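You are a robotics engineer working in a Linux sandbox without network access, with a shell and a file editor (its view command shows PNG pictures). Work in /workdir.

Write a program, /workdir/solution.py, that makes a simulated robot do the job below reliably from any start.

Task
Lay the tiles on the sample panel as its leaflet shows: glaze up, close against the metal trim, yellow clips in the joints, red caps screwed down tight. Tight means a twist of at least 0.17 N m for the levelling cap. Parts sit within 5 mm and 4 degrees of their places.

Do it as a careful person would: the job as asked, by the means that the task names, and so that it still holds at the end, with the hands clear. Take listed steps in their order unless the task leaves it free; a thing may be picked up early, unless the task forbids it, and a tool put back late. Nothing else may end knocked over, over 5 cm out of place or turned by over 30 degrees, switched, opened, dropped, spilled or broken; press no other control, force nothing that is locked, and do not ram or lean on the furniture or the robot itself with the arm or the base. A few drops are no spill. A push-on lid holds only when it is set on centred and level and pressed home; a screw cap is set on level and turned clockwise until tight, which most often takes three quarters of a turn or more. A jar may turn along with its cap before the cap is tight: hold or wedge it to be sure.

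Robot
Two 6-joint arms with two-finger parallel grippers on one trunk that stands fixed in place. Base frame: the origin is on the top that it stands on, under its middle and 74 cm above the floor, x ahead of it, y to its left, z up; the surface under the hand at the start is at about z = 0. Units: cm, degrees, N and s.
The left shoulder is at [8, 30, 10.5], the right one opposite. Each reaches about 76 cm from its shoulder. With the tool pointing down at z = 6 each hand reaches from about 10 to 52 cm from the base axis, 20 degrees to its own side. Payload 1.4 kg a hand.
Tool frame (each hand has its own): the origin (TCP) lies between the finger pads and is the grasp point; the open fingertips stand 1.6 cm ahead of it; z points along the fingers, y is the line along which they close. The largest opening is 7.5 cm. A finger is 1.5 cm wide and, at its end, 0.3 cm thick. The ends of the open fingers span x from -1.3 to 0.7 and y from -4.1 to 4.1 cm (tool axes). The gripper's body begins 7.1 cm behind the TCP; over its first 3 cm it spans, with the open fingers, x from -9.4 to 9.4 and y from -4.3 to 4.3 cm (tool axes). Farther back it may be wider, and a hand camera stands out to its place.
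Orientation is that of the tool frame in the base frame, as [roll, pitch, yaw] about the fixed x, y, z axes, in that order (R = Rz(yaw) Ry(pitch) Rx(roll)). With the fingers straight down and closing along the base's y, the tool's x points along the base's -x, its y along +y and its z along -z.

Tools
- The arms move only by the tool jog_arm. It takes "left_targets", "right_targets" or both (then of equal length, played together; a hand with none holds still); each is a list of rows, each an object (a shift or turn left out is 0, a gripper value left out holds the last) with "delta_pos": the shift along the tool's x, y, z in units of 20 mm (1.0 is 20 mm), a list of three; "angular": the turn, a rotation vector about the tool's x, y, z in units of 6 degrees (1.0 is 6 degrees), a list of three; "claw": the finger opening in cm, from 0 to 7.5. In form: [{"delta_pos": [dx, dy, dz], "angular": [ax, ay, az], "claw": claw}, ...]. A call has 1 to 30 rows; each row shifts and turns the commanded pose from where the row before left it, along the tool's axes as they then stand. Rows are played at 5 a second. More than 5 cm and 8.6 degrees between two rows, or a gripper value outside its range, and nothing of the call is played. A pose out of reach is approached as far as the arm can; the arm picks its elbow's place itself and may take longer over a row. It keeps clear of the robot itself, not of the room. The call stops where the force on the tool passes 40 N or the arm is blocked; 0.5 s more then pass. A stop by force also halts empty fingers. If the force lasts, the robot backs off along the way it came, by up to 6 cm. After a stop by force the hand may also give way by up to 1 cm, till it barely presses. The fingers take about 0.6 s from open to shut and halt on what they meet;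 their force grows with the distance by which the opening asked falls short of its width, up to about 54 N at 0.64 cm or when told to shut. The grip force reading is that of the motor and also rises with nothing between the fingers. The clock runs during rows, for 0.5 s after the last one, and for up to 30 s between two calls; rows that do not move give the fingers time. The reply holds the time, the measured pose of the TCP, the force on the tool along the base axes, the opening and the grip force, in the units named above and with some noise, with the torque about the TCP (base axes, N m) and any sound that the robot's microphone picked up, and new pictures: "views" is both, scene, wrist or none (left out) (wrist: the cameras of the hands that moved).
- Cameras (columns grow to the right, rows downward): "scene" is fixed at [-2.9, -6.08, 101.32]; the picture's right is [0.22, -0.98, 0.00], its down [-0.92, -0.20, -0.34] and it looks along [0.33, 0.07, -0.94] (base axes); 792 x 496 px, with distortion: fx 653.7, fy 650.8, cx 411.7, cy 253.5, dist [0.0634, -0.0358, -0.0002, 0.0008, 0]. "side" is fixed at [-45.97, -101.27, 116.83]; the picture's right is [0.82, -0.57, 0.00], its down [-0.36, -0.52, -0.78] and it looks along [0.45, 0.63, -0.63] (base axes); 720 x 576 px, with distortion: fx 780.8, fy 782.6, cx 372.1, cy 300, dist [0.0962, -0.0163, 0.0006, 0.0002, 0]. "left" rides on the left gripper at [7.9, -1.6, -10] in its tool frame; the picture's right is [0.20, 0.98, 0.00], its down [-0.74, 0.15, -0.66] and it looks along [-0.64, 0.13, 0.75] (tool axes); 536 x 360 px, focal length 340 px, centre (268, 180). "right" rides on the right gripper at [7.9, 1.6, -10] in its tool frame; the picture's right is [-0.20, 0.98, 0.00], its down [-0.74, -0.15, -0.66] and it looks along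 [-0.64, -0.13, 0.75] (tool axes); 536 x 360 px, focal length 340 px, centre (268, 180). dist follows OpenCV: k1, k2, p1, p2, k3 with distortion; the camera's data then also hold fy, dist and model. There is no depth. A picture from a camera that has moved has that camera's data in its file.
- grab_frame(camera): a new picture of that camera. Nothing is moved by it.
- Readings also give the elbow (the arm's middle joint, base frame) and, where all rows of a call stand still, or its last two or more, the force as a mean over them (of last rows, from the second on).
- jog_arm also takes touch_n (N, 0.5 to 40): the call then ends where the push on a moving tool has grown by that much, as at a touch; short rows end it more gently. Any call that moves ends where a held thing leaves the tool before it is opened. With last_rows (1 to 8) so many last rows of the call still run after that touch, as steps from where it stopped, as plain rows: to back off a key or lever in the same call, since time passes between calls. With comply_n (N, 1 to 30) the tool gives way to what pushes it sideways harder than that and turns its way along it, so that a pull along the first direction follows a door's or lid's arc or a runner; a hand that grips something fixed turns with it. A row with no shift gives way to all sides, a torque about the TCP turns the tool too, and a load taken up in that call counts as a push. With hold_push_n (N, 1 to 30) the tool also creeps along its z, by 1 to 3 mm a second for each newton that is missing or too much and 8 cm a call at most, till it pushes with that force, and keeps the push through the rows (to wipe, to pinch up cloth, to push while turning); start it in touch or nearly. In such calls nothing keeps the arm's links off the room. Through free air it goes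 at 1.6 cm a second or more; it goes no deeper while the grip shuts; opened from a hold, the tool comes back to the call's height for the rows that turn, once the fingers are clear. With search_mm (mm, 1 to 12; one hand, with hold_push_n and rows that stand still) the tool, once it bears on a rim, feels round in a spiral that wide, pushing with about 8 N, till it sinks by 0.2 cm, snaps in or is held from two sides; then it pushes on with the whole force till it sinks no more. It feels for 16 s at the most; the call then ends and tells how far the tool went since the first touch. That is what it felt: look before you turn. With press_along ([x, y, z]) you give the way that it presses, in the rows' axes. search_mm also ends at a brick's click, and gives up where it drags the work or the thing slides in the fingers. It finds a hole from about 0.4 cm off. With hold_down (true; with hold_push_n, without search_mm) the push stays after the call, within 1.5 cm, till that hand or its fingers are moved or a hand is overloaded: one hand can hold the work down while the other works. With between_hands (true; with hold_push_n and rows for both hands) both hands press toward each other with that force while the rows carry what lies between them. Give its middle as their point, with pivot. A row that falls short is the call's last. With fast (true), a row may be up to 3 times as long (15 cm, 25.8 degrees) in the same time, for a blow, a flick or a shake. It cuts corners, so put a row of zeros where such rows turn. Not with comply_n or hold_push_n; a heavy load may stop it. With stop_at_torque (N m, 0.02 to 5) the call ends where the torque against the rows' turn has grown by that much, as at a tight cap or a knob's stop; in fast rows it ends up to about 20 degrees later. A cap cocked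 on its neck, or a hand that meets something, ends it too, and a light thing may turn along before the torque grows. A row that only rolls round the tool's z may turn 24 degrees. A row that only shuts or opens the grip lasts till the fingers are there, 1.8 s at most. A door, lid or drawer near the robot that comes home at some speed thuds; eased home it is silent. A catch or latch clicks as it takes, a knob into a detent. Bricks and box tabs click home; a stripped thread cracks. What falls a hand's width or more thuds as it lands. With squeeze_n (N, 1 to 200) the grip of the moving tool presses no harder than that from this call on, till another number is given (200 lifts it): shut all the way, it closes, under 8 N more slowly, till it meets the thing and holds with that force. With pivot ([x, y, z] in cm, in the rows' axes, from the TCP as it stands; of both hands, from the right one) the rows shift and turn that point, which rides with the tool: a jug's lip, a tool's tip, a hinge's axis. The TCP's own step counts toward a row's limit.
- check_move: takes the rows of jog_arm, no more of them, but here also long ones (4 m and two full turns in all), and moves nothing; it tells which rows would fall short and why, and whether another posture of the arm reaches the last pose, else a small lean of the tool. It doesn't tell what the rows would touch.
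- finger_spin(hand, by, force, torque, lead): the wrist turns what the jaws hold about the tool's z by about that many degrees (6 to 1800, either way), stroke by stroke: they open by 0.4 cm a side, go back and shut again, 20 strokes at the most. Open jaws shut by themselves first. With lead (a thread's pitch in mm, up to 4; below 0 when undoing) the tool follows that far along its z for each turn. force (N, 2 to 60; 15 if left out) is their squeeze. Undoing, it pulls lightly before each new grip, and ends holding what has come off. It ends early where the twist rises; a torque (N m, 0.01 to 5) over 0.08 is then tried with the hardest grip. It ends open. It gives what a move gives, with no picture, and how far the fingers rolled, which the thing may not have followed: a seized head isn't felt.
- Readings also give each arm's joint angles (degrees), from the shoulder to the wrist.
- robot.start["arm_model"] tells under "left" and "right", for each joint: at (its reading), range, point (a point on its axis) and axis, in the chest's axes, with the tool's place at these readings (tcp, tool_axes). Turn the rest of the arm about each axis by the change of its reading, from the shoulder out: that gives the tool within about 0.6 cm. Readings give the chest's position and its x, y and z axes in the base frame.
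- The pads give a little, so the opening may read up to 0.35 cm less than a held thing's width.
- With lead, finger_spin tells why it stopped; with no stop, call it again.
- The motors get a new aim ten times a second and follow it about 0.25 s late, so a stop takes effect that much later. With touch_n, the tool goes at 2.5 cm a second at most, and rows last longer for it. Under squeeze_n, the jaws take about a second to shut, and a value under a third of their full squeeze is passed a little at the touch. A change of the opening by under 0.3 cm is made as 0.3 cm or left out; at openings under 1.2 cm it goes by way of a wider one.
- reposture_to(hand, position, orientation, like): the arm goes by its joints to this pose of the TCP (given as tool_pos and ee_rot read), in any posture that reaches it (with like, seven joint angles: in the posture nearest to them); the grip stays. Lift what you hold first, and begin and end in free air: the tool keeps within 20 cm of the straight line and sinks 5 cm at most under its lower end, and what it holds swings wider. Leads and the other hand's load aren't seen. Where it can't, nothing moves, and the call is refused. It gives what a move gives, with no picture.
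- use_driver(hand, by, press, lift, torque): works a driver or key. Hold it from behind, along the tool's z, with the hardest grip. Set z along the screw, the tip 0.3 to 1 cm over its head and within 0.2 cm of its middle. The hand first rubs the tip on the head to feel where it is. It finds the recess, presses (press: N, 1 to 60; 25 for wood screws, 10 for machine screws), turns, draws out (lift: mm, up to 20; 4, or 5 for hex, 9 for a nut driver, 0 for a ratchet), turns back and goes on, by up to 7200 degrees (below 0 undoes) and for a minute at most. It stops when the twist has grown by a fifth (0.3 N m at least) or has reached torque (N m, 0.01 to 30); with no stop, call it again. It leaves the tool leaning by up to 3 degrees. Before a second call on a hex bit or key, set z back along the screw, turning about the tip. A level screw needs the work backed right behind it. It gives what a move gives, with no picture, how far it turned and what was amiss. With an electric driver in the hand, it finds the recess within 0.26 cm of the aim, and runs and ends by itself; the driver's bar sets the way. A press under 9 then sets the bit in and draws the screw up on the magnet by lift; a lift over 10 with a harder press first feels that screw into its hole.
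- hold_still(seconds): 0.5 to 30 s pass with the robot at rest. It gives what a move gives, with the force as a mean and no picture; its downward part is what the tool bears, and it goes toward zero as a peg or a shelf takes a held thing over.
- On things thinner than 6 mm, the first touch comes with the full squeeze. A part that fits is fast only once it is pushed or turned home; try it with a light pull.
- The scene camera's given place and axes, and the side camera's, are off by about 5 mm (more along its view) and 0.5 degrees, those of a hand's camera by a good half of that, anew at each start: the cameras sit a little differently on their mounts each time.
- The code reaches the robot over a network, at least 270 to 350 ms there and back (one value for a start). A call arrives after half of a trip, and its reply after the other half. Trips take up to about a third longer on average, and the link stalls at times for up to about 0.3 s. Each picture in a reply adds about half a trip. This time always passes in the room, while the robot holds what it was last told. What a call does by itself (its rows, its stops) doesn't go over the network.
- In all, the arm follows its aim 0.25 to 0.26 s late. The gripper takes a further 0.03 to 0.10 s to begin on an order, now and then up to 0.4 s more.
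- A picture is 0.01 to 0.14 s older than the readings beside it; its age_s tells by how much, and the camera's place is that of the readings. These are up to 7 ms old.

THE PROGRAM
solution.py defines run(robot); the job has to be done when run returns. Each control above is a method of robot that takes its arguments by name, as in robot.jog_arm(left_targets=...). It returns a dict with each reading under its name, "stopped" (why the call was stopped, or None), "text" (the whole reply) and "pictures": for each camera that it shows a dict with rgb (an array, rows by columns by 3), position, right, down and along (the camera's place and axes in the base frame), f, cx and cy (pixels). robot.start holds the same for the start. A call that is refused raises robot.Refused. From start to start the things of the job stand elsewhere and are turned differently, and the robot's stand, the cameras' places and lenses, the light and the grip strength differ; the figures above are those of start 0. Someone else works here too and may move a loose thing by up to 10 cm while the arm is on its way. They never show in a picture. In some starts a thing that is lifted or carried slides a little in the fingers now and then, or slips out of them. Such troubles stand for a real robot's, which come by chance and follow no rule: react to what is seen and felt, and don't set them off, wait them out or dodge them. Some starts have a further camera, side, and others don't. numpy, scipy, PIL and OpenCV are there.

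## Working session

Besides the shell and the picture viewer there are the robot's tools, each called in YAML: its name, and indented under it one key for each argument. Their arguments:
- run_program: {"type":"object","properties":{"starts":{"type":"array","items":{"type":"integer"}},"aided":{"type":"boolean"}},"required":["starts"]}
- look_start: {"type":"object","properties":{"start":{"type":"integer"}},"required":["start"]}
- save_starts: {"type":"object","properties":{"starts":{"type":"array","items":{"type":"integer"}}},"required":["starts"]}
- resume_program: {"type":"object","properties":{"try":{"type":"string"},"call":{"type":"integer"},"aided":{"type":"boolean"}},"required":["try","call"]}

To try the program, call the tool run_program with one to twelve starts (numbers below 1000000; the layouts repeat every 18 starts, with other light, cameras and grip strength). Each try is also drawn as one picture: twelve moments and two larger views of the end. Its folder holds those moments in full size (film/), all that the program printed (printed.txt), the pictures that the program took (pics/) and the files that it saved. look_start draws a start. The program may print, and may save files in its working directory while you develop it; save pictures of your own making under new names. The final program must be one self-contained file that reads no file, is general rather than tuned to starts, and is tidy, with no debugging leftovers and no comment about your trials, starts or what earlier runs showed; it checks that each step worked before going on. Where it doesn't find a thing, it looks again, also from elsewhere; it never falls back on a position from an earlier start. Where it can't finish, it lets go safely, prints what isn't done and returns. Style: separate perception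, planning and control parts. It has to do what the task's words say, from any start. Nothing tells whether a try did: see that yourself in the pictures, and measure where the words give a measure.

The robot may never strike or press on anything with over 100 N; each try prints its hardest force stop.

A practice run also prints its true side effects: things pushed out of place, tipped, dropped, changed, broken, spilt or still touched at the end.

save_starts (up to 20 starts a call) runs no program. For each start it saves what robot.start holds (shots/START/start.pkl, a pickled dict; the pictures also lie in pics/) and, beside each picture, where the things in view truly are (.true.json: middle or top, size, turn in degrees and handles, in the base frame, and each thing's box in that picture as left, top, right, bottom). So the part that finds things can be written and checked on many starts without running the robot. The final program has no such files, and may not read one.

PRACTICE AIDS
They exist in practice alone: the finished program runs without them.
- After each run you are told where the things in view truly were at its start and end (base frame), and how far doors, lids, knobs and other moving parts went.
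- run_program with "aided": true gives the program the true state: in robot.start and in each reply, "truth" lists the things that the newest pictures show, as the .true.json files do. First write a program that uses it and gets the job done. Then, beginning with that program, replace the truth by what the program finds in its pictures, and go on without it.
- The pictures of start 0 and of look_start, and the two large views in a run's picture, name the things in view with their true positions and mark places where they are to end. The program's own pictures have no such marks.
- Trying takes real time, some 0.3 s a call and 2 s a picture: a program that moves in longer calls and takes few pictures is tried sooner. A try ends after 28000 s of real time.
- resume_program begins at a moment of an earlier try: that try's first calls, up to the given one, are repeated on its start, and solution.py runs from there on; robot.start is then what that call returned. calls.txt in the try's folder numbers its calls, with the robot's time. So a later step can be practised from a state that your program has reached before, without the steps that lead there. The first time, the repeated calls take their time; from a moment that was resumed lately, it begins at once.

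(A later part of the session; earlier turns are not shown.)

```bash
cd /workdir && wc -l src/*.py dev/*.py solution.py
```

```text
   193 src/10_geometry.py
    95 src/20_kit.py
   323 src/30_vision.py
   223 src/35_finders.py
   362 src/40_state.py
   266 src/50_planning.py
   164 src/60_control.py
   225 src/70_job.py
   119 dev/ba.py
    29 dev/ba2.py
    75 dev/base0.py
     7 dev/build.py
    11 dev/crop.py
    35 dev/fing.py
    62 dev/fing2.py
    16 dev/g.py
    10 dev/h.py
    80 dev/hook.py
    21 dev/kfit.py
    37 dev/kfit2.py
    44 dev/kin.py
    26 dev/leaf.py
    20 dev/lib.py
    11 dev/mont.py
    46 dev/shape.py
    16 dev/shape2.py
     6 dev/t.py
    21 dev/t_blob.py
    20 dev/t_col.py
    26 dev/t_plan.py
    19 dev/t_scene.py
    13 dev/tab.py
    29 dev/u.py
    15 dev/x1.py
  1946 solution.py
  4611 total
```

```bash
cd /workdir && cat src/10_geometry.py src/20_kit.py
```

```text
"""Lays the tiles, levelling clips and caps on the sample panel as its leaflet shows.

Parts: geometry, the kit, perception, state estimation, planning, control, the job.
Lengths are in cm, and a pose is a 4 x 4 matrix in the base frame.
"""
import copy
import functools
import itertools

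import cv2
import numpy as np
from scipy.ndimage import gaussian_filter1d

# ======================================================================================
# Geometry
# ======================================================================================

DEG = np.pi / 180
EX, EY, EZ = np.eye(3)
HANDS = ("left", "right")
SIDE = {"left": 1, "right": -1}
inv = np.linalg.inv
norm = np.linalg.norm


def unit(v):
    v = np.asarray(v, float)
    return v / np.maximum(norm(v, axis=-1, keepdims=True), 1e-12)


def rotation(vector):
    return cv2.Rodrigues(np.array(vector, float))[0]


def rotation_vector(matrix):
    skew = 0.5 * (matrix - matrix.T)[[2, 0, 1], [1, 2, 0]]
    sine, cosine = norm(skew), 0.5 * (np.trace(matrix) - 1)
    if cosine < -0.99:
        return cv2.Rodrigues(np.array(matrix, float))[0].ravel()
    return skew * (np.arctan2(sine, cosine) / sine if sine > 1e-12 else 1.0)


def make_pose(position=(0, 0, 0), turn=np.eye(3)):
    pose = np.eye(4)
    pose[:3, :3], pose[:3, 3] = turn, position
    return pose


def flat_pose(position, yaw=0.0):
    return make_pose(position, rotation(yaw * EZ))


def squared_up(matrix):
    left, _, right = np.linalg.svd(np.asarray(matrix, float))
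    return left @ right


def apply(pose, points):
    return np.asarray(points, float) @ pose[:3, :3].T + pose[:3, 3]


def shifted(pose, shift):
    return make_pose(pose[:3, 3] + shift, pose[:3, :3])


def nudged(pose, step):
    """The pose shifted by step[:3] and turned about its own origin by step[3:]."""
    return make_pose(pose[:3, 3] + step[:3], rotation(step[3:]) @ pose[:3, :3])


def step_between(first, second):
    return np.r_[second[:3, 3] - first[:3, 3], rotation_vector(second[:3, :3] @ first[:3, :3].T)]


def between(first, second, share):
    return nudged(first, share * step_between(first, second))


def yaw_of(pose):
    return np.arctan2(pose[1, 0] - pose[0, 1], pose[0, 0] + pose[1, 1])


def tilt_of(pose):
    return np.arccos(np.clip(pose[2, 2], -1, 1))


def turn_onto(first, second):
    """The shortest rotation that takes one direction to another."""
    axis = np.cross(unit(first), unit(second))
    return rotation(unit(axis) * np.arctan2(norm(axis), unit(first) @ unit(second)))


def turn_about(point, turn):
    return make_pose(point - turn @ point, turn)


def spread(shift, turn):
    """The covariance of a pose from its deviations along and about the three axes."""
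    return np.diag(np.r_[np.broadcast_to(shift, 3), np.broadcast_to(turn, 3)] ** 2)


def box(low, high):
    return np.array(list(itertools.product(*zip(low, high))), float)


def ring(radius, height, count=40):
    angles = np.linspace(0, 2 * np.pi, count, endpoint=False)
    return np.c_[radius * np.cos(angles), radius * np.sin(angles), np.full(count, height)]


def along(first, second, count):
    """Points spread along a segment, and its direction at each."""
    first, second = np.array(first, float), np.array(second, float)
    share = (np.arange(count)[:, None] + 0.5) / count
    return first + share * (second - first), np.tile(unit(second - first), (count, 1))


class Chain:
    """The six joints of one arm (angles in radians)."""

    MARGINS = np.array([(6, -6), (6, -6), (28, -8), (3, -3), (12, -12), (4, -4)])

    def __init__(self, start, hand):
        model = start["arm_model"][hand]
        chest = make_pose(start["chest position"], squared_up(np.array(start["chest axes"]).T))
        self.used = [i for i, axis in enumerate(model["axis"]) if norm(axis) > 0.5]
        self.rest = np.array(model["at"])[self.used] * DEG
        self.low, self.high = ((np.array(model["range"])[self.used] + self.MARGINS) * DEG).T
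        self.points = apply(chest, np.array(model["point"])[self.used])
        self.axes = unit(np.array(model["axis"])[self.used]) @ chest[:3, :3].T
        self.tool = chest @ make_pose(model["tcp"], squared_up(np.array(model["tool_axes"]).T))
        self.base = self.points[0]

    def forward(self, angles):
        """The tool's pose, and a point on each joint's axis with that axis."""
        turn, shift = np.eye(3), np.zeros(3)
        points, axes = np.empty((6, 3)), np.empty((6, 3))
        for i in range(6):
            points[i], axes[i] = turn @ self.points[i] + shift, turn @ self.axes[i]
            turn = turn @ rotation(self.axes[i] * (angles[i] - self.rest[i]))
            shift = points[i] - turn @ self.points[i]
        return make_pose(shift, turn) @ self.tool, points, axes

    @staticmethod
    def jacobian(pose, points, axes):
        arm = pose[:3, 3] - points
        sweep = axes[:, [1, 2, 0]] * arm[:, [2, 0, 1]] - axes[:, [2, 0, 1]] * arm[:, [1, 2, 0]]
        return np.hstack([sweep, axes]).T

    def seed(self, pose):
        reach, rest = pose[:2, 3] - self.base[:2], self.tool[:2, 3] - self.base[:2]
        swing = np.arctan2(reach[1], reach[0]) - np.arctan2(rest[1], rest[0])
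        roll = yaw_of(pose @ inv(self.tool)) - swing
        angles = self.rest.copy()
        angles[0] += swing * self.axes[0, 2]
        angles[5] += ((roll + np.pi) % (2 * np.pi) - np.pi) * self.axes[5, 2]
        return angles

    def inverse(self, pose, seed=None):
        """Joint angles for a pose with the elbow up, limits aside; None if it is too far."""
        angles = self.seed(pose) if seed is None else np.array(seed)
        weight = np.array([1, 1, 1, 20, 20, 20.0])
        for _ in range(14):
            now, points, axes = self.forward(angles)
            error = step_between(now, pose) * weight
            if norm(error) < 2e-3:
                return angles
            jacobian = self.jacobian(now, points, axes) * weight[:, None]
            change = np.linalg.solve(jacobian.T @ jacobian + 0.3 * np.eye(6), jacobian.T @ error)
            angles = angles + change * min(1, 0.45 / np.abs(change).max())
            angles[2] = max(angles[2], self.low[2] - 8 * DEG)
        return None

    def nearest(self, pose, seed):
        """Joint angles within the limits that reach a pose's place, and its turn as far as they can."""
        angles, weight = np.clip(seed, self.low, self.high), np.array([1, 1, 1, 2, 2, 2.0])
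        for _ in range(12):
            now, points, axes = self.forward(angles)
            error = step_between(now, pose) * weight
            jacobian = self.jacobian(now, points, axes) * weight[:, None]
            for _ in range(2):
                change = np.linalg.solve(jacobian.T @ jacobian + 0.2 * np.eye(6), jacobian.T @ error)
                jacobian[:, (angles <= self.low) & (change < 0) | (angles >= self.high) & (change > 0)] = 0
            angles = np.clip(angles + change * min(1, 0.3 / max(np.abs(change).max(), 1e-9)), self.low, self.high)
            if np.abs(change).max() < 1e-4:
                break
        return angles

    def slack(self, angles):
        """How far the joint nearest to its limit is from it."""
        return np.minimum(angles - self.low, self.high - angles).min()


# ======================================================================================
# The kit, the leaflet and the gripper
# ======================================================================================

# The panel's frame: origin under the inner corner of the trim, at the height of the bench,
# x towards the far trim and y towards the left trim.
BOARD_TOP, RACK_TOP, SLAB_TOP, RIB_TOP, TRIM_TOP = 0.9, 1.75, 3.19, 3.47, 4.4
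PANEL_LOW, PANEL_HIGH = np.array([-18.6, -31.75, BOARD_TOP]), np.array([1.3, 1.25, SLAB_TOP])
PANEL_MIDDLE = np.r_[(PANEL_LOW + PANEL_HIGH)[:2] / 2, RIB_TOP]
BOARD = np.array([-27.7, -57.25, 0]), np.array([2.3, 26.75, BOARD_TOP])
RACKS = [(np.array([-20.5, y - 5.6, 0]), np.array([1.8, y + 5.6, RACK_TOP])) for y in (12.25, -42.75)]
TRIMS = (((0, -31.42, SLAB_TOP), (1, 1, TRIM_TOP)), ((-18.07, 0, SLAB_TOP), (1, 1, TRIM_TOP)))
RIB_ENDS, RIB_WIDTH, RIB_PITCH = (-18.07, -0.08), 0.36, 0.75
RIBS = np.concatenate([np.linspace(*group) for group in (
    (-0.28, -3.09, 5), (-6.08, -9.10, 5), (-12.08, -18.40, 8), (-21.39, -24.40, 5), (-27.40, -31.04, 6))])
LANES = (-4.6, -10.6, -19.9, -25.9)

# Each part's frame has its origin in the middle of its underside, with z up.
TILE = np.array([5.0, 15.0, 0.85])
GLAZE_START, GLAZE_ROUNDING = 0.43, 0.02
TILE_TOP = RIB_TOP + TILE[2]
FOOT = np.array([3.6, 2.4, 0.15])
STEM = np.array([0.2, 1.0, 4.0])
CAP_HEIGHT, SKIRT_RADIUS, SKIRT_RIM, NECK_RADIUS, NECK_START, BORE_RADIUS = 3.0, 1.88, 0.3, 1.25, 1.5, 0.62
JOINT, TRIM_GAP = 0.3, 0.1


def standing(size):
    return np.array([-size[0] / 2, -size[1] / 2, 0]), np.array([size[0] / 2, size[1] / 2, size[2]])


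class Kind:
    """A sort of part: its colour, its convex pieces, and the boxes that hide what is behind it."""

    def __init__(self, name, shape, colour, pieces, boxes):
        self.name, self.shape, self.colour, self.pieces, self.boxes = name, shape, colour, pieces, boxes
        self.corners = np.vstack(pieces)
        self.middle = np.array([0, 0, 0.4 * self.corners[:, 2].max()])


GREEN, WHITE = (Kind(f"{colour} tile", "tile", colour, [box(*standing(TILE))], [standing(TILE)])
                for colour in ("green", "white"))
CLIP = Kind("clip", "clip", "yellow", [box(*standing(FOOT)), box(*standing(STEM))], [standing(FOOT), standing(STEM)])
CAP = Kind("cap", "cap", "red",
           [np.vstack([ring(SKIRT_RADIUS, 0), ring(SKIRT_RADIUS, SKIRT_RIM), ring(NECK_RADIUS, NECK_START)]),
            np.vstack([ring(NECK_RADIUS, NECK_START), ring(NECK_RADIUS, CAP_HEIGHT)])],
           [standing((3.6, 3.6, 1.0)), standing((2.5, 2.5, CAP_HEIGHT))])
KINDS = (GREEN, WHITE, CLIP, CAP)


class Slot:
    """The place of one part on the panel."""

    def __init__(self, kind, row, column, position):
        self.kind, self.row, self.column, self.pose = kind, row, column, make_pose(position)
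        self.part = None

    def __str__(self):
        return f"{self.kind.name} of row {self.row + 1}, {HANDS[self.column]}"


def leaflet():
    """The slots in the leaflet's order: chequered rows from the far trim on, each followed
    by the two clips of its joint, and last a cap for each clip."""
    slots, caps = [], []
    for row in range(3):
        x = -TRIM_GAP - TILE[0] / 2 - row * (TILE[0] + JOINT)
        for column in range(2):
            y = -TRIM_GAP - TILE[1] / 2 - column * (TILE[1] + JOINT)
            slots.append(Slot((GREEN, WHITE)[(row + column) % 2], row, column, (x, y, RIB_TOP)))
        for column in range(2 if row < 2 else 0):
            joint = x - (TILE[0] + JOINT) / 2, LANES[2 * column + row]
            slots.append(Slot(CLIP, row, column, (*joint, SLAB_TOP)))
            caps.append(Slot(CAP, row, column, (*joint, TILE_TOP)))
    return slots + caps


# A finger in the tool's frame, y counted outward from its pad: the corners of its outline
# as the hand's camera sees it, and its sections as (z, least x, thickness there, greatest thickness).
FINGERTIP, BLADE, WIDEST = 1.5, 0.66, 7.5
FINGER_OUTLINE = np.array([(-3.74, 0.15, -2.13), (-0.62, -0.01, 1.40), (0.65, 0.02, 1.50),
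                           (0.65, 0.29, 1.50), (0.66, 0.77, -1.21), (0.64, 2.07, -4.26)])
FINGER_SECTIONS = ((FINGERTIP, -0.62, 0.3, 0.3), (-1.2, -2.95, 0.5, 0.8), (-2.2, -3.85, 0.6, 1.2),
                   (-5.0, -7.4, 1.8, 2.45), (-7.1, -9.4, 2.6, 2.6))
PALM = (-9.4, -4.3, -10.1), (0.7, 4.3, -7.1)
CAMERA_BODY = (7.0, -3.4, -12.8), (10.6, 3.4, -9.0)


def finger_pieces(opening):
    """The convex pieces of both fingers."""
    sections = [np.array([(BLADE, 0, z), (BLADE, thick, z), (back, thin, z), (back, 0, z)]) + opening / 2 * EY
                for z, back, thin, thick in FINGER_SECTIONS]
    return [np.vstack(pair) * (1, side, 1) for side in (1, -1) for pair in zip(sections, sections[1:])]
```

```bash
cd /workdir && cat src/30_vision.py
```

```text
# ======================================================================================
# Perception: pictures, edges and model fits
# ======================================================================================

def sample(image, pixels):
    """The image's values at any array of pixel positions; zero outside of it."""
    flat = pixels.reshape(-1, 2).astype(np.float32) - 0.5
    count = len(flat)
    flat = np.vstack([flat, np.zeros((1000 - count % 1000, 2), np.float32)]).reshape(-1, 1000, 2)
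    values = cv2.remap(image, np.clip(flat, -9, 9999), None, cv2.INTER_LINEAR)
    return values.reshape((-1,) + image.shape[2:])[:count].reshape(pixels.shape[:-1] + image.shape[2:])


def ramp(values, low, high):
    return np.clip((values - low) / (high - low), 0, 1).astype(np.float32)


class View:
    """One picture, its camera's pose, and the part of it that the gripper leaves free."""

    def __init__(self, picture, opening=None):
        self.opening = opening
        self.rgb = cv2.GaussianBlur(np.asarray(picture["rgb"], np.float32), (0, 0), 0.6)
        self.focal = np.array([picture["f"], picture.get("fy", picture["f"])])
        self.centre = np.array([picture["cx"], picture["cy"]])
        self.distortion = np.array(picture.get("dist", np.zeros(5)), float)
        axes = np.array([picture["right"], picture["down"], picture["along"]])
        self.pose = make_pose(picture["position"], squared_up(axes.T))
        self.free = np.ones(self.rgb.shape[:2], np.float32)
        self.log = np.log(self.rgb + 8)
        self.channels = {"bright": np.log(self.rgb.mean(2) + 8)}

    def channel(self, name):
        """An image that is high where things have that colour."""
        if name not in self.channels:
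            red, green, blue = self.log[..., 0], self.log[..., 1], self.log[..., 2]
            if name == "yellow":
                value = (ramp(green - blue - 1.3 * np.maximum(red - green, 0.15), 0.12, 0.55)
                         * ramp(red - green, -0.15, 0))
            elif name == "red":
                value = ramp(red - green, 0.45, 0.85) * ramp(green - blue, 0.55, 0.35)
            elif name == "green":
                value = green - red
            else:
                value = blue
            self.channels[name] = value
        return self.channels[name]

    def project(self, points):
        local = (np.asarray(points, float) - self.pose[:3, 3]) @ self.pose[:3, :3]
        flat = local[..., :2] / np.maximum(local[..., 2:], 0.05)
        if self.distortion.any():
            square = np.minimum((flat ** 2).sum(-1, keepdims=True), 1.5)
            flat = flat * (1 + self.distortion[0] * square + self.distortion[1] * square ** 2)
        return flat * self.focal + self.centre

    def rays(self, pixels):
        seen = flat = (np.asarray(pixels, float) - self.centre) / self.focal
        for _ in range(4 if self.distortion.any() else 0):
            square = (flat ** 2).sum(-1, keepdims=True)
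            flat = seen / (1 + self.distortion[0] * square + self.distortion[1] * square ** 2)
        return np.concatenate([flat, np.ones_like(flat[..., :1])], -1) @ self.pose[:3, :3].T

    def on_level(self, pixels, height):
        """Where the pixels' rays meet a level plane."""
        rays = self.rays(pixels)
        return self.pose[:3, 3] + rays * (height - self.pose[2, 3]) / np.minimum(rays[..., 2:], -1e-3)

    def pixel_grid(self):
        rows, columns = np.indices(self.free.shape)
        return np.dstack([columns, rows]) + 0.5

    def cover(self, pieces, margin=0):
        """The mask of what these convex pieces cover."""
        mask = np.zeros(self.free.shape, np.uint8)
        for piece in pieces:
            pixels = np.clip(self.project(piece) - 0.5, -3000, 3000)
            cv2.fillConvexPoly(mask, cv2.convexHull(np.round(pixels * 8).astype(np.int32)), 1, shift=3)
        if margin:
            mask = cv2.dilate(mask, cv2.getStructuringElement(cv2.MORPH_ELLIPSE, (2 * margin + 1,) * 2))
        return mask > 0

    def mask_gripper(self, tool):
        self.free[self.cover([apply(tool, piece) for piece in finger_pieces(self.opening)], 3)] = 0
        rays = self.rays(self.pixel_grid()) @ tool[:3, :3]
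        self.free[np.arctan2(-rays[..., 0], rays[..., 2]) > 58 * DEG] = 0

    def around(self, point, radius):
        """The piece of this view that holds a ball; None if the ball is out of the picture."""
        pixels = self.project(point + box((-radius,) * 3, (radius,) * 3))
        left, top = np.clip(pixels.min(0), 0, None).astype(int)
        right, bottom = np.minimum(pixels.max(0), self.free.shape[::-1]).astype(int)
        if min(right - left, bottom - top) < 8:
            return None
        piece = copy.copy(self)
        piece.rgb, piece.log, piece.free = (image[top:bottom, left:right] for image in (self.rgb, self.log, self.free))
        piece.channels = {name: image[top:bottom, left:right] for name, image in self.channels.items()}
        piece.centre = self.centre - (left, top)
        return piece

    def shows(self, points):
        return sample(self.free, self.project(points)) > 0.99


def hidden(eye, points, boxes):
    """Which points lie behind or in one of the boxes, each a pose with two corners."""
    behind = np.zeros(len(points), bool)
    for pose, low, high in boxes:
        back = inv(pose)
        start = apply(back, eye)
        way = apply(back, points) - start
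        way[np.abs(way) < 1e-9] = 1e-9
        first, second = (np.asarray(low) - start) / way, (np.asarray(high) - start) / way
        enter, leave = np.minimum(first, second).max(1), np.maximum(first, second).min(1)
        behind |= (enter < leave) & (enter < 0.998) & (leave > 0)
    return behind


def outline(view, pose, pieces, spacing=4.0):
    """Points on the outline of a body made of convex pieces, with the body to their left."""
    pixels = [view.project(apply(pose, piece)) for piece in pieces]
    hulls = [cv2.convexHull(p.astype(np.float32), clockwise=True, returnPoints=False).ravel() for p in pixels]
    points, directions = [], []
    for i, (piece, seen, hull) in enumerate(zip(pieces, pixels, hulls)):
        following = np.roll(hull, -1)
        ends = np.r_[0, np.cumsum(norm(seen[following] - seen[hull], axis=1))]
        marks = np.arange(spacing / 2, ends[-1], max(spacing, ends[-1] / 200))
        side = np.searchsorted(ends, marks) - 1
        share = ((marks - ends[side]) / (ends[side + 1] - ends[side]))[:, None]
        first, second = piece[hull[side]], piece[following[side]]
        here = first + share * (second - first)
        way = unit(seen[following[side]] - seen[hull[side]])
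        outside = view.project(apply(pose, here)) + 1.5 * way[:, ::-1] * (-1, 1)
        keep = np.ones(len(here), bool)
        for j, (other, other_hull) in enumerate(zip(pixels, hulls)):
            if j != i:
                corners = other[other_hull]
                way, offsets = np.roll(corners, -1, 0) - corners, outside[:, None] - corners
                keep &= (offsets[..., 0] * way[:, 1] - offsets[..., 1] * way[:, 0]).min(1) < 0
        points.append(here[keep])
        directions.append(unit(second - first)[keep])
    return np.vstack(points), np.vstack(directions)


def edge_axes(view, points, directions):
    """The pixels of points on edges, with the edges' tangents and their normals to the left."""
    pixels = view.project(points)
    tangent = unit(view.project(points + 0.01 * directions) - pixels)
    return pixels, tangent, tangent[:, ::-1] * (1, -1)


def find_edges(view, points, directions, cue, reach):
    """Seeks an edge across each point, within reach pixels. The cue's channel rises to the
    left of the direction; "any" takes every change of colour. Gives which points could be
    looked at, which of them have an edge, the edges' pixels, and their normals."""
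    pixels, tangent, normal = edge_axes(view, points, directions)
    offsets = np.arange(-np.ceil(reach) - 1.5, np.ceil(reach) + 1.6, 0.5)
    grid = (pixels[:, None, None] + offsets[:, None, None] * normal[:, None, None]
            + np.array([-1.2, 0, 1.2])[:, None] * tangent[:, None, None])
    free = (sample(view.free, grid) > 0.99).all(2)
    free = free[:, 2:] & free[:, :-2]
    offsets = offsets[1:-1]
    looked = free[:, np.abs(offsets) <= 1.5].all(1)
    colours = sample(view.rgb, grid).mean(2)
    change = norm(colours[:, 2:] - colours[:, :-2], axis=2)
    if cue == "any":
        strength, least = change / (colours[:, 1:-1].mean(2) + 8), 0.035
    else:
        profile = sample(view.channel(cue), grid).mean(2)
        strength, least = profile[:, 2:] - profile[:, :-2], 0.08 if cue in ("yellow", "red") else 0.018
    strength = strength * free
    rows, last = np.arange(len(points)), len(offsets) - 2
    best = np.clip((strength * np.exp(-0.5 * (offsets / reach) ** 2)).argmax(1), 1, last)
    found = looked & (strength[rows, best] > least)
    if cue == "bright":
        change = np.diff(colours.mean(2), axis=1)
        change = change[:, 1:] + change[:, :-1]
    for _ in range(3):
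        before, here, after = (change[rows, best + k] for k in (-1, 0, 1))
        best = np.clip(best + (after > np.maximum(here, before)) - (before > np.maximum(here, after)), 1, last)
    before, here, after = (change[rows, best + k] for k in (-1, 0, 1))
    found &= (here >= before) & (here >= after) & free[rows, best]
    distance = offsets[best] + np.clip(0.25 * (before - after) / np.minimum(before - 2 * here + after, -1e-9), -1, 1)
    return looked, found, pixels + distance[:, None] * normal, normal


class Fit:
    """A fitted pose with its covariance, and how many of the edges looked for agree with it."""

    def __init__(self, pose, covariance, agreed, looked):
        self.pose, self.covariance, self.agreed, self.looked = pose, covariance, agreed, looked
        self.share = agreed / max(looked, 1)


def fit_edges(views, edges, prior, covariance, blockers=(), start=None, reaches=(6, 4, 3, 2, 2), noise=1.0):
    """Fits a body's pose to the views. edges(view, pose) lists its (points, directions, cue)."""
    pose = prior if start is None else start
    stiffness = information = inv(covariance)
    agreed = looked = 0
    for reach in reaches:
        matches, looked = [], 0
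        for view in views:
            for points, directions, cue in edges(view, pose):
                placed = apply(pose, points)
                keep = view.shows(placed) & ~hidden(view.pose[:3, 3], placed, blockers)
                if keep.any():
                    seen, found, pixels, normals = find_edges(
                        view, placed[keep], directions[keep] @ pose[:3, :3].T, cue, reach)
                    matches.append((view, points[keep][found], pixels[found], normals[found]))
                    looked += seen.sum()
        for _ in range(3):
            information, pull, agreed = stiffness.copy(), stiffness @ step_between(pose, prior), 0
            for view, points, pixels, normals in matches:
                placed = apply(pose, points)
                here = view.project(placed)
                errors = ((pixels - here) * normals).sum(1)
                slope = np.stack([((view.project(placed + 1e-3 * axis) - here) * normals).sum(1) / 1e-3
                                  for axis in np.eye(3)], 1)
                jacobian = np.hstack([slope, np.cross(placed - pose[:3, 3], slope)])
                weights = 1 / (1 + (errors / (0.35 * reach)) ** 2) ** 1.5 / noise ** 2
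                information += jacobian.T @ (jacobian * weights[:, None])
                pull += jacobian.T @ (weights * errors)
                agreed += (np.abs(errors) < 0.9).sum()
            pose = nudged(pose, np.linalg.solve(information, pull))
    return Fit(pose, inv(information), int(agreed), int(looked))


def step_grid(*ranges):
    """All steps whose six components come from these (largest, spacing) pairs; None keeps one at 0."""
    values = [np.arange(-round(r[0] / r[1]), round(r[0] / r[1]) + 1) * r[1] if r else [0.0] for r in ranges]
    return np.stack(np.meshgrid(*values), -1).reshape(-1, 6)


def search_edges(view, edges, pose, steps, blockers=(), span=2.5):
    """The pose, one of these steps away, with the most contrast across the body's edges."""
    score = -1e-3 * norm(steps, axis=1)
    for points, directions, cue in edges(view, pose):
        placed = apply(pose, points)
        keep = ~hidden(view.pose[:3, 3], placed, blockers)
        if cue == "any" or not keep.any():
            continue
        normal = edge_axes(view, placed[keep], directions[keep] @ pose[:3, :3].T)[2]
        pixels = view.project(placed[keep] + steps[:, None, :3] + np.cross(steps[:, None, 3:], placed[keep] - pose[:3, 3]))
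        inner, outer = pixels + span * normal, pixels - span * normal
        contrast = np.clip(sample(view.channel(cue), inner) - sample(view.channel(cue), outer), -0.1, 0.3)
        score += (contrast * (sample(view.free, inner) * sample(view.free, outer) > 0.99)).sum(1)
    return nudged(pose, steps[score.argmax()])


def joined(segments):
    points, directions = zip(*(along(*segment) for segment in segments))
    return np.vstack(points), np.vstack(directions)


def circle_edge(radius, height, count):
    points = ring(radius, height, count)
    return points, unit(np.cross(EZ, points * (1, 1, 0)))


def rib_segments():
    half = RIB_WIDTH / 2
    for y in RIBS:
        yield (-17.9, y - half, RIB_TOP), (-0.5, y - half, RIB_TOP), 14
        yield (-0.5, y + half, RIB_TOP), (-17.9, y + half, RIB_TOP), 14
        yield (RIB_ENDS[0], y + 0.1, RIB_TOP), (RIB_ENDS[0], y - 0.1, RIB_TOP), 1
        yield (RIB_ENDS[1], y - 0.1, RIB_TOP), (RIB_ENDS[1], y + 0.1, RIB_TOP), 1


RIB_EDGES = joined(rib_segments())
RIM_EDGES = joined([
    ((0, -0.5, TRIM_TOP), (0, -31, TRIM_TOP), 40), ((1, 0.5, TRIM_TOP), (1, -31, TRIM_TOP), 40),
    ((-0.5, 0, TRIM_TOP), (-17.6, 0, TRIM_TOP), 25), ((0.5, 1, TRIM_TOP), (-17.6, 1, TRIM_TOP), 25),
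    ((PANEL_LOW[0], 0.5, SLAB_TOP), (PANEL_LOW[0], -31.3, SLAB_TOP), 40),
    ((-18.2, PANEL_LOW[1], SLAB_TOP), (0.5, PANEL_LOW[1], SLAB_TOP), 25),
    ((-18.07, 0.2, TRIM_TOP), (-18.07, 0.8, TRIM_TOP), 2), ((0.2, -31.42, TRIM_TOP), (0.8, -31.42, TRIM_TOP), 2)])


def panel_edges(view, pose):
    points, directions = RIB_EDGES
    placed = apply(pose, points)
    pixels, _, normal = edge_axes(view, placed, directions @ pose[:3, :3].T)
    across = view.project(placed + RIB_WIDTH * np.cross(EZ, directions) @ pose[:3, :3].T) - pixels
    wide = np.abs((across * normal).sum(1)) > 2.8
    return [(points[wide], directions[wide], "bright"), (*RIM_EDGES, "any")]


def tile_edges(view, pose, colour, blockers):
    """The rim of the glaze: on a side that the camera faces, where it meets the brown body."""
    eye, edges = view.pose[:3, 3], []
    corners = np.array([(1, -1, 0), (1, 1, 0), (-1, 1, 0), (-1, -1, 0)]) * TILE / 2
    for first, second, count in zip(corners, np.roll(corners, -1, 0), (44, 16, 44, 16)):
        points, directions = along(first + 0.03 * (second - first), second + 0.03 * (first - second), count)
        outward = np.cross(directions[0], EZ)
        top, seam = points + TILE[2] * EZ - GLAZE_ROUNDING * outward, points + GLAZE_START * EZ
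        facing = (apply(inv(pose), eye) - first) @ outward > 0
        open_side = ~hidden(eye, apply(pose, seam - 0.15 * EZ), blockers) & facing
        edges.append((top[~open_side], directions[~open_side], colour))
        edges.append((seam[open_side], directions[open_side], "green"))
    return edges


def part_edges(kind, blockers=()):
    def edges(view, pose):
        if kind.shape == "tile":
            return tile_edges(view, pose, kind.colour, blockers)
        found = [(*outline(view, pose, kind.pieces, 3.0), kind.colour)]
        if kind is CAP and unit(view.pose[:3, 3] - apply(pose, CAP_HEIGHT * EZ)) @ pose[:3, 2] > 0.35:
            points, directions = circle_edge(BORE_RADIUS, CAP_HEIGHT, 20)
            found.append((points, -directions, "bright"))
        return found
    return edges


def finger_edges(view, _):
    segments = []
    for side in (1, -1):
        corners = (FINGER_OUTLINE + view.opening / 2 * EY) * (1, side, 1)
        for first, second, count, trim in zip(corners, corners[1:], (16, 6, 1, 10, 12), (0.08, 0.15, 0.3, 0.1, 0.1)):
            ends = first + trim * (second - first), second + trim * (first - second)
            segments.append((*ends[::side], count))
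    return [(*joined(segments), "bright")]
```

```bash
cd /workdir && cat src/35_finders.py
```

```text
# ======================================================================================
# Perception: finding things without a close guess
# ======================================================================================

def camera_mount(views):
    """Where a hand's camera sits in the tool's frame, from its views of the fingers.
    The views' pose is the camera's nominal place."""
    start = search_edges(views[-1], finger_edges, np.eye(4), step_grid(*[(0.8, 0.08)] * 3, None, None, None), span=2)
    fit = fit_edges(views, finger_edges, np.eye(4), spread(0.25, 0.25 * DEG), start=start,
                    reaches=(5, 4, 3, 2, 2), noise=0.6)
    return inv(fit.pose) @ views[-1].pose if fit.share > 0.6 else None


def search_panel(view, pose, covered):
    """The panel's pose in a hand's view when the guess is centimetres and degrees off. The
    ribs' vanishing point gives their direction, their pattern the place across them, and
    their ends the place along them."""
    camera, light = inv(pose) @ view.pose, view.channel("bright")
    rays = view.rays(view.pixel_grid()) @ view.pose[:3, :3]

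    def on_ribs():
        ways = rays @ camera[:3, :3].T
        spots = camera[:3, 3] + ways * (RIB_TOP - camera[2, 3]) / np.minimum(ways[..., 2:], -1e-3)
        return ((spots[..., :2] > (-17.2, -33)) & (spots[..., :2] < (-1, 2))).all(2) & (view.free > 0) & ~covered

    smooth = cv2.GaussianBlur(light, (0, 0), 1)
    across, down = cv2.Sobel(smooth, cv2.CV_32F, 1, 0) / 8, cv2.Sobel(smooth, cv2.CV_32F, 0, 1) / 8
    xx, xy, yy = (cv2.GaussianBlur(image, (0, 0), 2.5) for image in (across * across, across * down, down * down))
    lined = on_ribs() & (np.hypot(xx - yy, 2 * xy) > np.maximum(1e-4, 0.8 * (xx + yy)))
    if lined.sum() < 1500:
        return None
    slant = 0.5 * np.arctan2(2 * xy, xx - yy)[lined]
    planes = unit(np.cross(rays[lined], np.c_[-np.sin(slant), np.cos(slant), 0 * slant]))
    direction = camera[0, :3]
    for width in (0.1, 0.07, 0.04, 0.02, 0.02, 0.01, 0.01):
        weights = 1 / (1 + (planes @ direction / width) ** 2) ** 2
        least = np.linalg.eigh((planes * weights[:, None]).T @ planes)[1][:, 0]
        direction = least * np.sign(least @ direction)
    pivot = apply(camera, 12.7 * EZ)
    camera = turn_about(pivot, turn_onto(camera[:3, :3] @ direction, EX)) @ camera

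    def bearing_bin(y, depth):
        return np.clip((np.arctan2(y, depth) + 1.6) * 1000, 0, 3199).astype(int)

    ribbed = on_ribs()
    ways = rays[ribbed] @ camera[:3, :3].T
    bins = bearing_bin(ways[:, 1], -ways[:, 2])
    counts = gaussian_filter1d(np.bincount(bins, minlength=3200).astype(float), 1.5)
    profile = gaussian_filter1d(np.bincount(bins, light[ribbed], 3200), 1.5) / np.maximum(counts, 1e-6)
    lines = np.r_[RIBS, np.add.outer(LANES, (-0.7, 0, 0.7)).ravel()] + np.array([0, -0.5, 0.5])[:, None] * RIB_PITCH
    shifts = step_grid(None, (3.2, 0.08), (1.6, 0.12), None, None, None)[:, :3]
    choices = []
    for roll in np.arange(-7, 7.1, 0.5) * DEG:
        turned = turn_about(pivot, rotation(roll * EX)) @ camera
        eyes = (turned[:3, 3] + shifts)[:, None, None]
        bins = np.clip(bearing_bin(lines - eyes[..., 1], eyes[..., 2] - RIB_TOP) - round(roll * 1000), 0, 3199)
        seen, rises = (counts[bins] > 3).all(1), profile[bins[:, :1]] - profile[bins[:, 1:]]
        score = ((np.clip(rises.min(1), -0.1, 0.1) * seen)[:, :len(RIBS)].sum(1)
                 - (np.clip(np.abs(rises).sum(1), 0, 0.1) * seen)[:, len(RIBS):].sum(1))
        choices.append((score.max(), shifted(turned, shifts[score.argmax()])))
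    pose = view.pose @ inv(max(choices, key=lambda choice: choice[0])[1])

    def ridges(x):
        points = np.stack(np.broadcast_arrays(x[:, None, None], lines[:, :len(RIBS)], RIB_TOP), -1)
        pixels = view.project(apply(pose, points))
        values = sample(light, pixels)
        shown = (sample(view.free * ~covered, pixels) > 0.99).all(1)
        return np.where(shown, np.clip((values[:, :1] - values[:, 1:]).min(1), 0, 0.1), np.nan)

    slides = np.arange(-3.5, 3.5, 0.05)
    score = sum(np.nansum(ridges(slides + end + inward) - ridges(slides + end - inward), 1)
                for end, inward in zip(RIB_ENDS, (0.25, -0.25)))
    return pose @ make_pose(slides[gaussian_filter1d(score, 2).argmax()] * EX)


def resting_turns(kind):
    """The ways in which a clip or a cap may stand, lean or lie."""
    headings = np.arange(0, 360, 15) * DEG
    leans = [rotation(22 * DEG * np.array([np.cos(a), np.sin(a), 0])) for a in headings[::3]]
    if kind is CAP:
        return ([np.eye(3), rotation(np.pi * EX)] + leans
                + [rotation(a * EZ) @ rotation(tilt * DEG * EX) for a in headings for tilt in (60, 102)])
    return ([rotation(a * EZ) @ lean for a in headings[:12] for lean in [np.eye(3)] + leans]
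            + [rotation(a * EZ) @ rotation(lying * DEG) for a in headings for lying in (100 * EX, 113 * EY)])


def resting_pose(kind, turn, middle, level):
    """The pose with that turn whose middle is over a point and whose lowest point is at a level."""
    return make_pose(np.r_[(middle - turn @ kind.middle)[:2], level - (kind.corners @ turn[2]).min()], turn)


def colour_mask(view, kind):
    mask = (view.channel(kind.colour) * view.free > 0.5).astype(np.uint8)
    return cv2.morphologyEx(mask, cv2.MORPH_CLOSE, np.ones((3, 3), np.uint8)) > 0


def silhouette(view, kind, pose, margin=0):
    return view.cover([apply(pose, piece) for piece in kind.pieces], margin) & (view.free > 0)


def overlap(first, second):
    return (first & second).sum() / max((first | second).sum(), 1)


def centre_of(mask):
    moments = cv2.moments(mask.astype(np.uint8), True)
    return np.array([moments["m10"], moments["m01"]]) / max(moments["m00"], 1) + 0.5


def blobs(view, mask, height):
    """The mask's patches as (a pixel of it, its place at that height, the area that it covers there)."""
    count, labels, stats, centres = cv2.connectedComponentsWithStats(mask.astype(np.uint8))
    for label in np.flatnonzero(stats[:, cv2.CC_STAT_AREA] >= 30):
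        if label:
            place = view.on_level(centres[label] + 0.5, height)
            depth = (place - view.pose[:3, 3]) @ view.pose[:3, 2]
            slant = depth / norm(place - view.pose[:3, 3])
            area = stats[label, cv2.CC_STAT_AREA] * (depth / view.focal[0]) ** 2 * slant
            yield labels == label, place, area


def fit_blob(view, kind, patch, level, blockers):
    """The pose in which a clip or a cap best explains a patch of its colour, and how well."""
    height = level + kind.middle[2]
    middle = view.on_level(centre_of(patch), height)
    piece = view.around(middle, 4.2)
    if piece is None:
        return None, 0.0
    left, top = np.round(view.centre - piece.centre).astype(int)
    patch = patch[top:, left:][:piece.free.shape[0], :piece.free.shape[1]]
    guesses = []
    for turn in resting_turns(kind):
        pose = resting_pose(kind, turn, middle, level)
        for _ in range(2):
            shape = silhouette(piece, kind, pose)
            if shape.any():
                pose = shifted(pose, middle - piece.on_level(centre_of(shape), height))
        guesses.append((overlap(silhouette(piece, kind, pose), patch), pose))
    guesses.sort(key=lambda guess: -guess[0])
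    fits = [fit_edges([piece], part_edges(kind), pose, spread((1, 1, 0.6), 15 * DEG), blockers, reaches=(9, 7, 5, 3, 2, 2))
            for _, pose in guesses[:6]]
    scores = [overlap(silhouette(piece, kind, fit.pose), patch) + 0.3 * fit.share for fit in fits]
    return fits[int(np.argmax(scores))], max(scores) / 1.3


class TopView:
    """A level plane of the bench as the scene camera sees it, drawn from straight above."""

    STEP, SIZE, MIDDLE = 0.25, 560, np.array([30.0, 5.0])

    def __init__(self, view, height):
        cells = np.moveaxis(np.indices((self.SIZE, self.SIZE)), 0, -1)
        self.places = self.MIDDLE + (cells - (self.SIZE - 1) / 2) * self.STEP
        self.pixels = view.project(np.dstack([self.places, np.full(cells.shape[:2], height)]))
        self.height = height

    def mean(self, image, size, offset=(0, 0)):
        """At each cell, the mean over a rectangle that lies at an offset from it."""
        rows, columns = np.maximum(1, np.round(np.array(size) / self.STEP)).astype(int) | 1
        return np.roll(cv2.blur(image, (columns, rows)), -np.round(np.array(offset) / self.STEP).astype(int), (0, 1))

    def best(self, images, score, yaws):
        """For each cell the best score over the yaws, and that yaw. score takes the images,
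        turned so that a thing with the yaw lies along their axes."""
        flat = [sample(image, self.pixels) for image in images]
        middle, size = ((self.SIZE - 1) / 2,) * 2, (self.SIZE,) * 2
        scores = []
        for yaw in yaws:
            turn = cv2.getRotationMatrix2D(middle, -yaw / DEG, 1)
            turned = score(*(cv2.warpAffine(image, turn, size) for image in flat))
            scores.append(cv2.warpAffine(turned, turn, size, flags=cv2.INTER_LINEAR | cv2.WARP_INVERSE_MAP))
        return np.max(scores, 0), np.asarray(yaws)[np.argmax(scores, 0)]

    def sides(self, image, free, size, limits):
        """For a rectangle at each cell, how much the image rises inward across each of its four sides."""
        rises = []
        for axis in (0, 1):
            rise = np.clip(np.roll(image, 2, axis) - np.roll(image, -2, axis), -limits[1], limits[1])
            rise *= np.roll(free, 2, axis) * np.roll(free, -2, axis) > 0.99
            length = np.roll((0, 0.9 * size[1 - axis]), axis)
            for sign in (1, -1):
                offset = np.roll((sign * size[axis] / 2, 0), axis)
                rises.append(self.mean(np.clip(sign * rise, *limits), length, offset))
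        return np.array(rises)

    def pose_at(self, score, yaws, level):
        cell = np.unravel_index(score.argmax(), score.shape)
        return flat_pose(np.r_[self.places[cell], level], yaws[cell]), score[cell]


def find_panel(view):
    """The panel's pose in the scene picture: a grey, ribbed rectangle on the wooden board."""
    top, size = TopView(view, SLAB_TOP), (PANEL_HIGH - PANEL_LOW)[:2]

    def score(grey, light, free):
        slopes = [np.minimum(np.abs(np.roll(light, 1, axis) - light), 0.08) * (free > 0.99) for axis in (0, 1)]
        return top.sides(grey, free, size, (-0.1, 0.3)).mean(0) + 6 * top.mean(slopes[1] - slopes[0], size - 2)

    images = view.log[..., 2] - view.log[..., 0], view.channel("bright"), view.free
    middle, quality = top.pose_at(*top.best(images, score, np.arange(-40, 40.1, 1.25) * DEG), 0.0)
    return middle @ make_pose(-PANEL_MIDDLE * (1, 1, 0)), quality


def find_tiles(view, kind, allowed):
    """Poses of this colour's tiles in the scene picture, best first. allowed tells where to look."""
    top = TopView(view, RACK_TOP + TILE[2])
    tint = view.channel("green")

    def score(colour, green, free):
        rises = top.sides(colour, free, TILE, (-0.1, 0.35))
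        inside = top.mean(green, 0.7 * TILE[:2])
        return (rises.min(0) + rises.mean(0)) / 2 * ((inside > 0.12) == (kind is GREEN))

    scores, yaws = top.best((view.channel(kind.colour), tint, view.free), score, np.arange(-90, 90, 3) * DEG)
    scores *= allowed(top.places)
    while True:
        pose, quality = top.pose_at(scores, yaws, RACK_TOP)
        if quality < 0.17:
            return
        yield pose, quality
        scores *= (np.abs((top.places - pose[:2, 3]) @ pose[:2, :2]) > (4, 11)).any(2)
```

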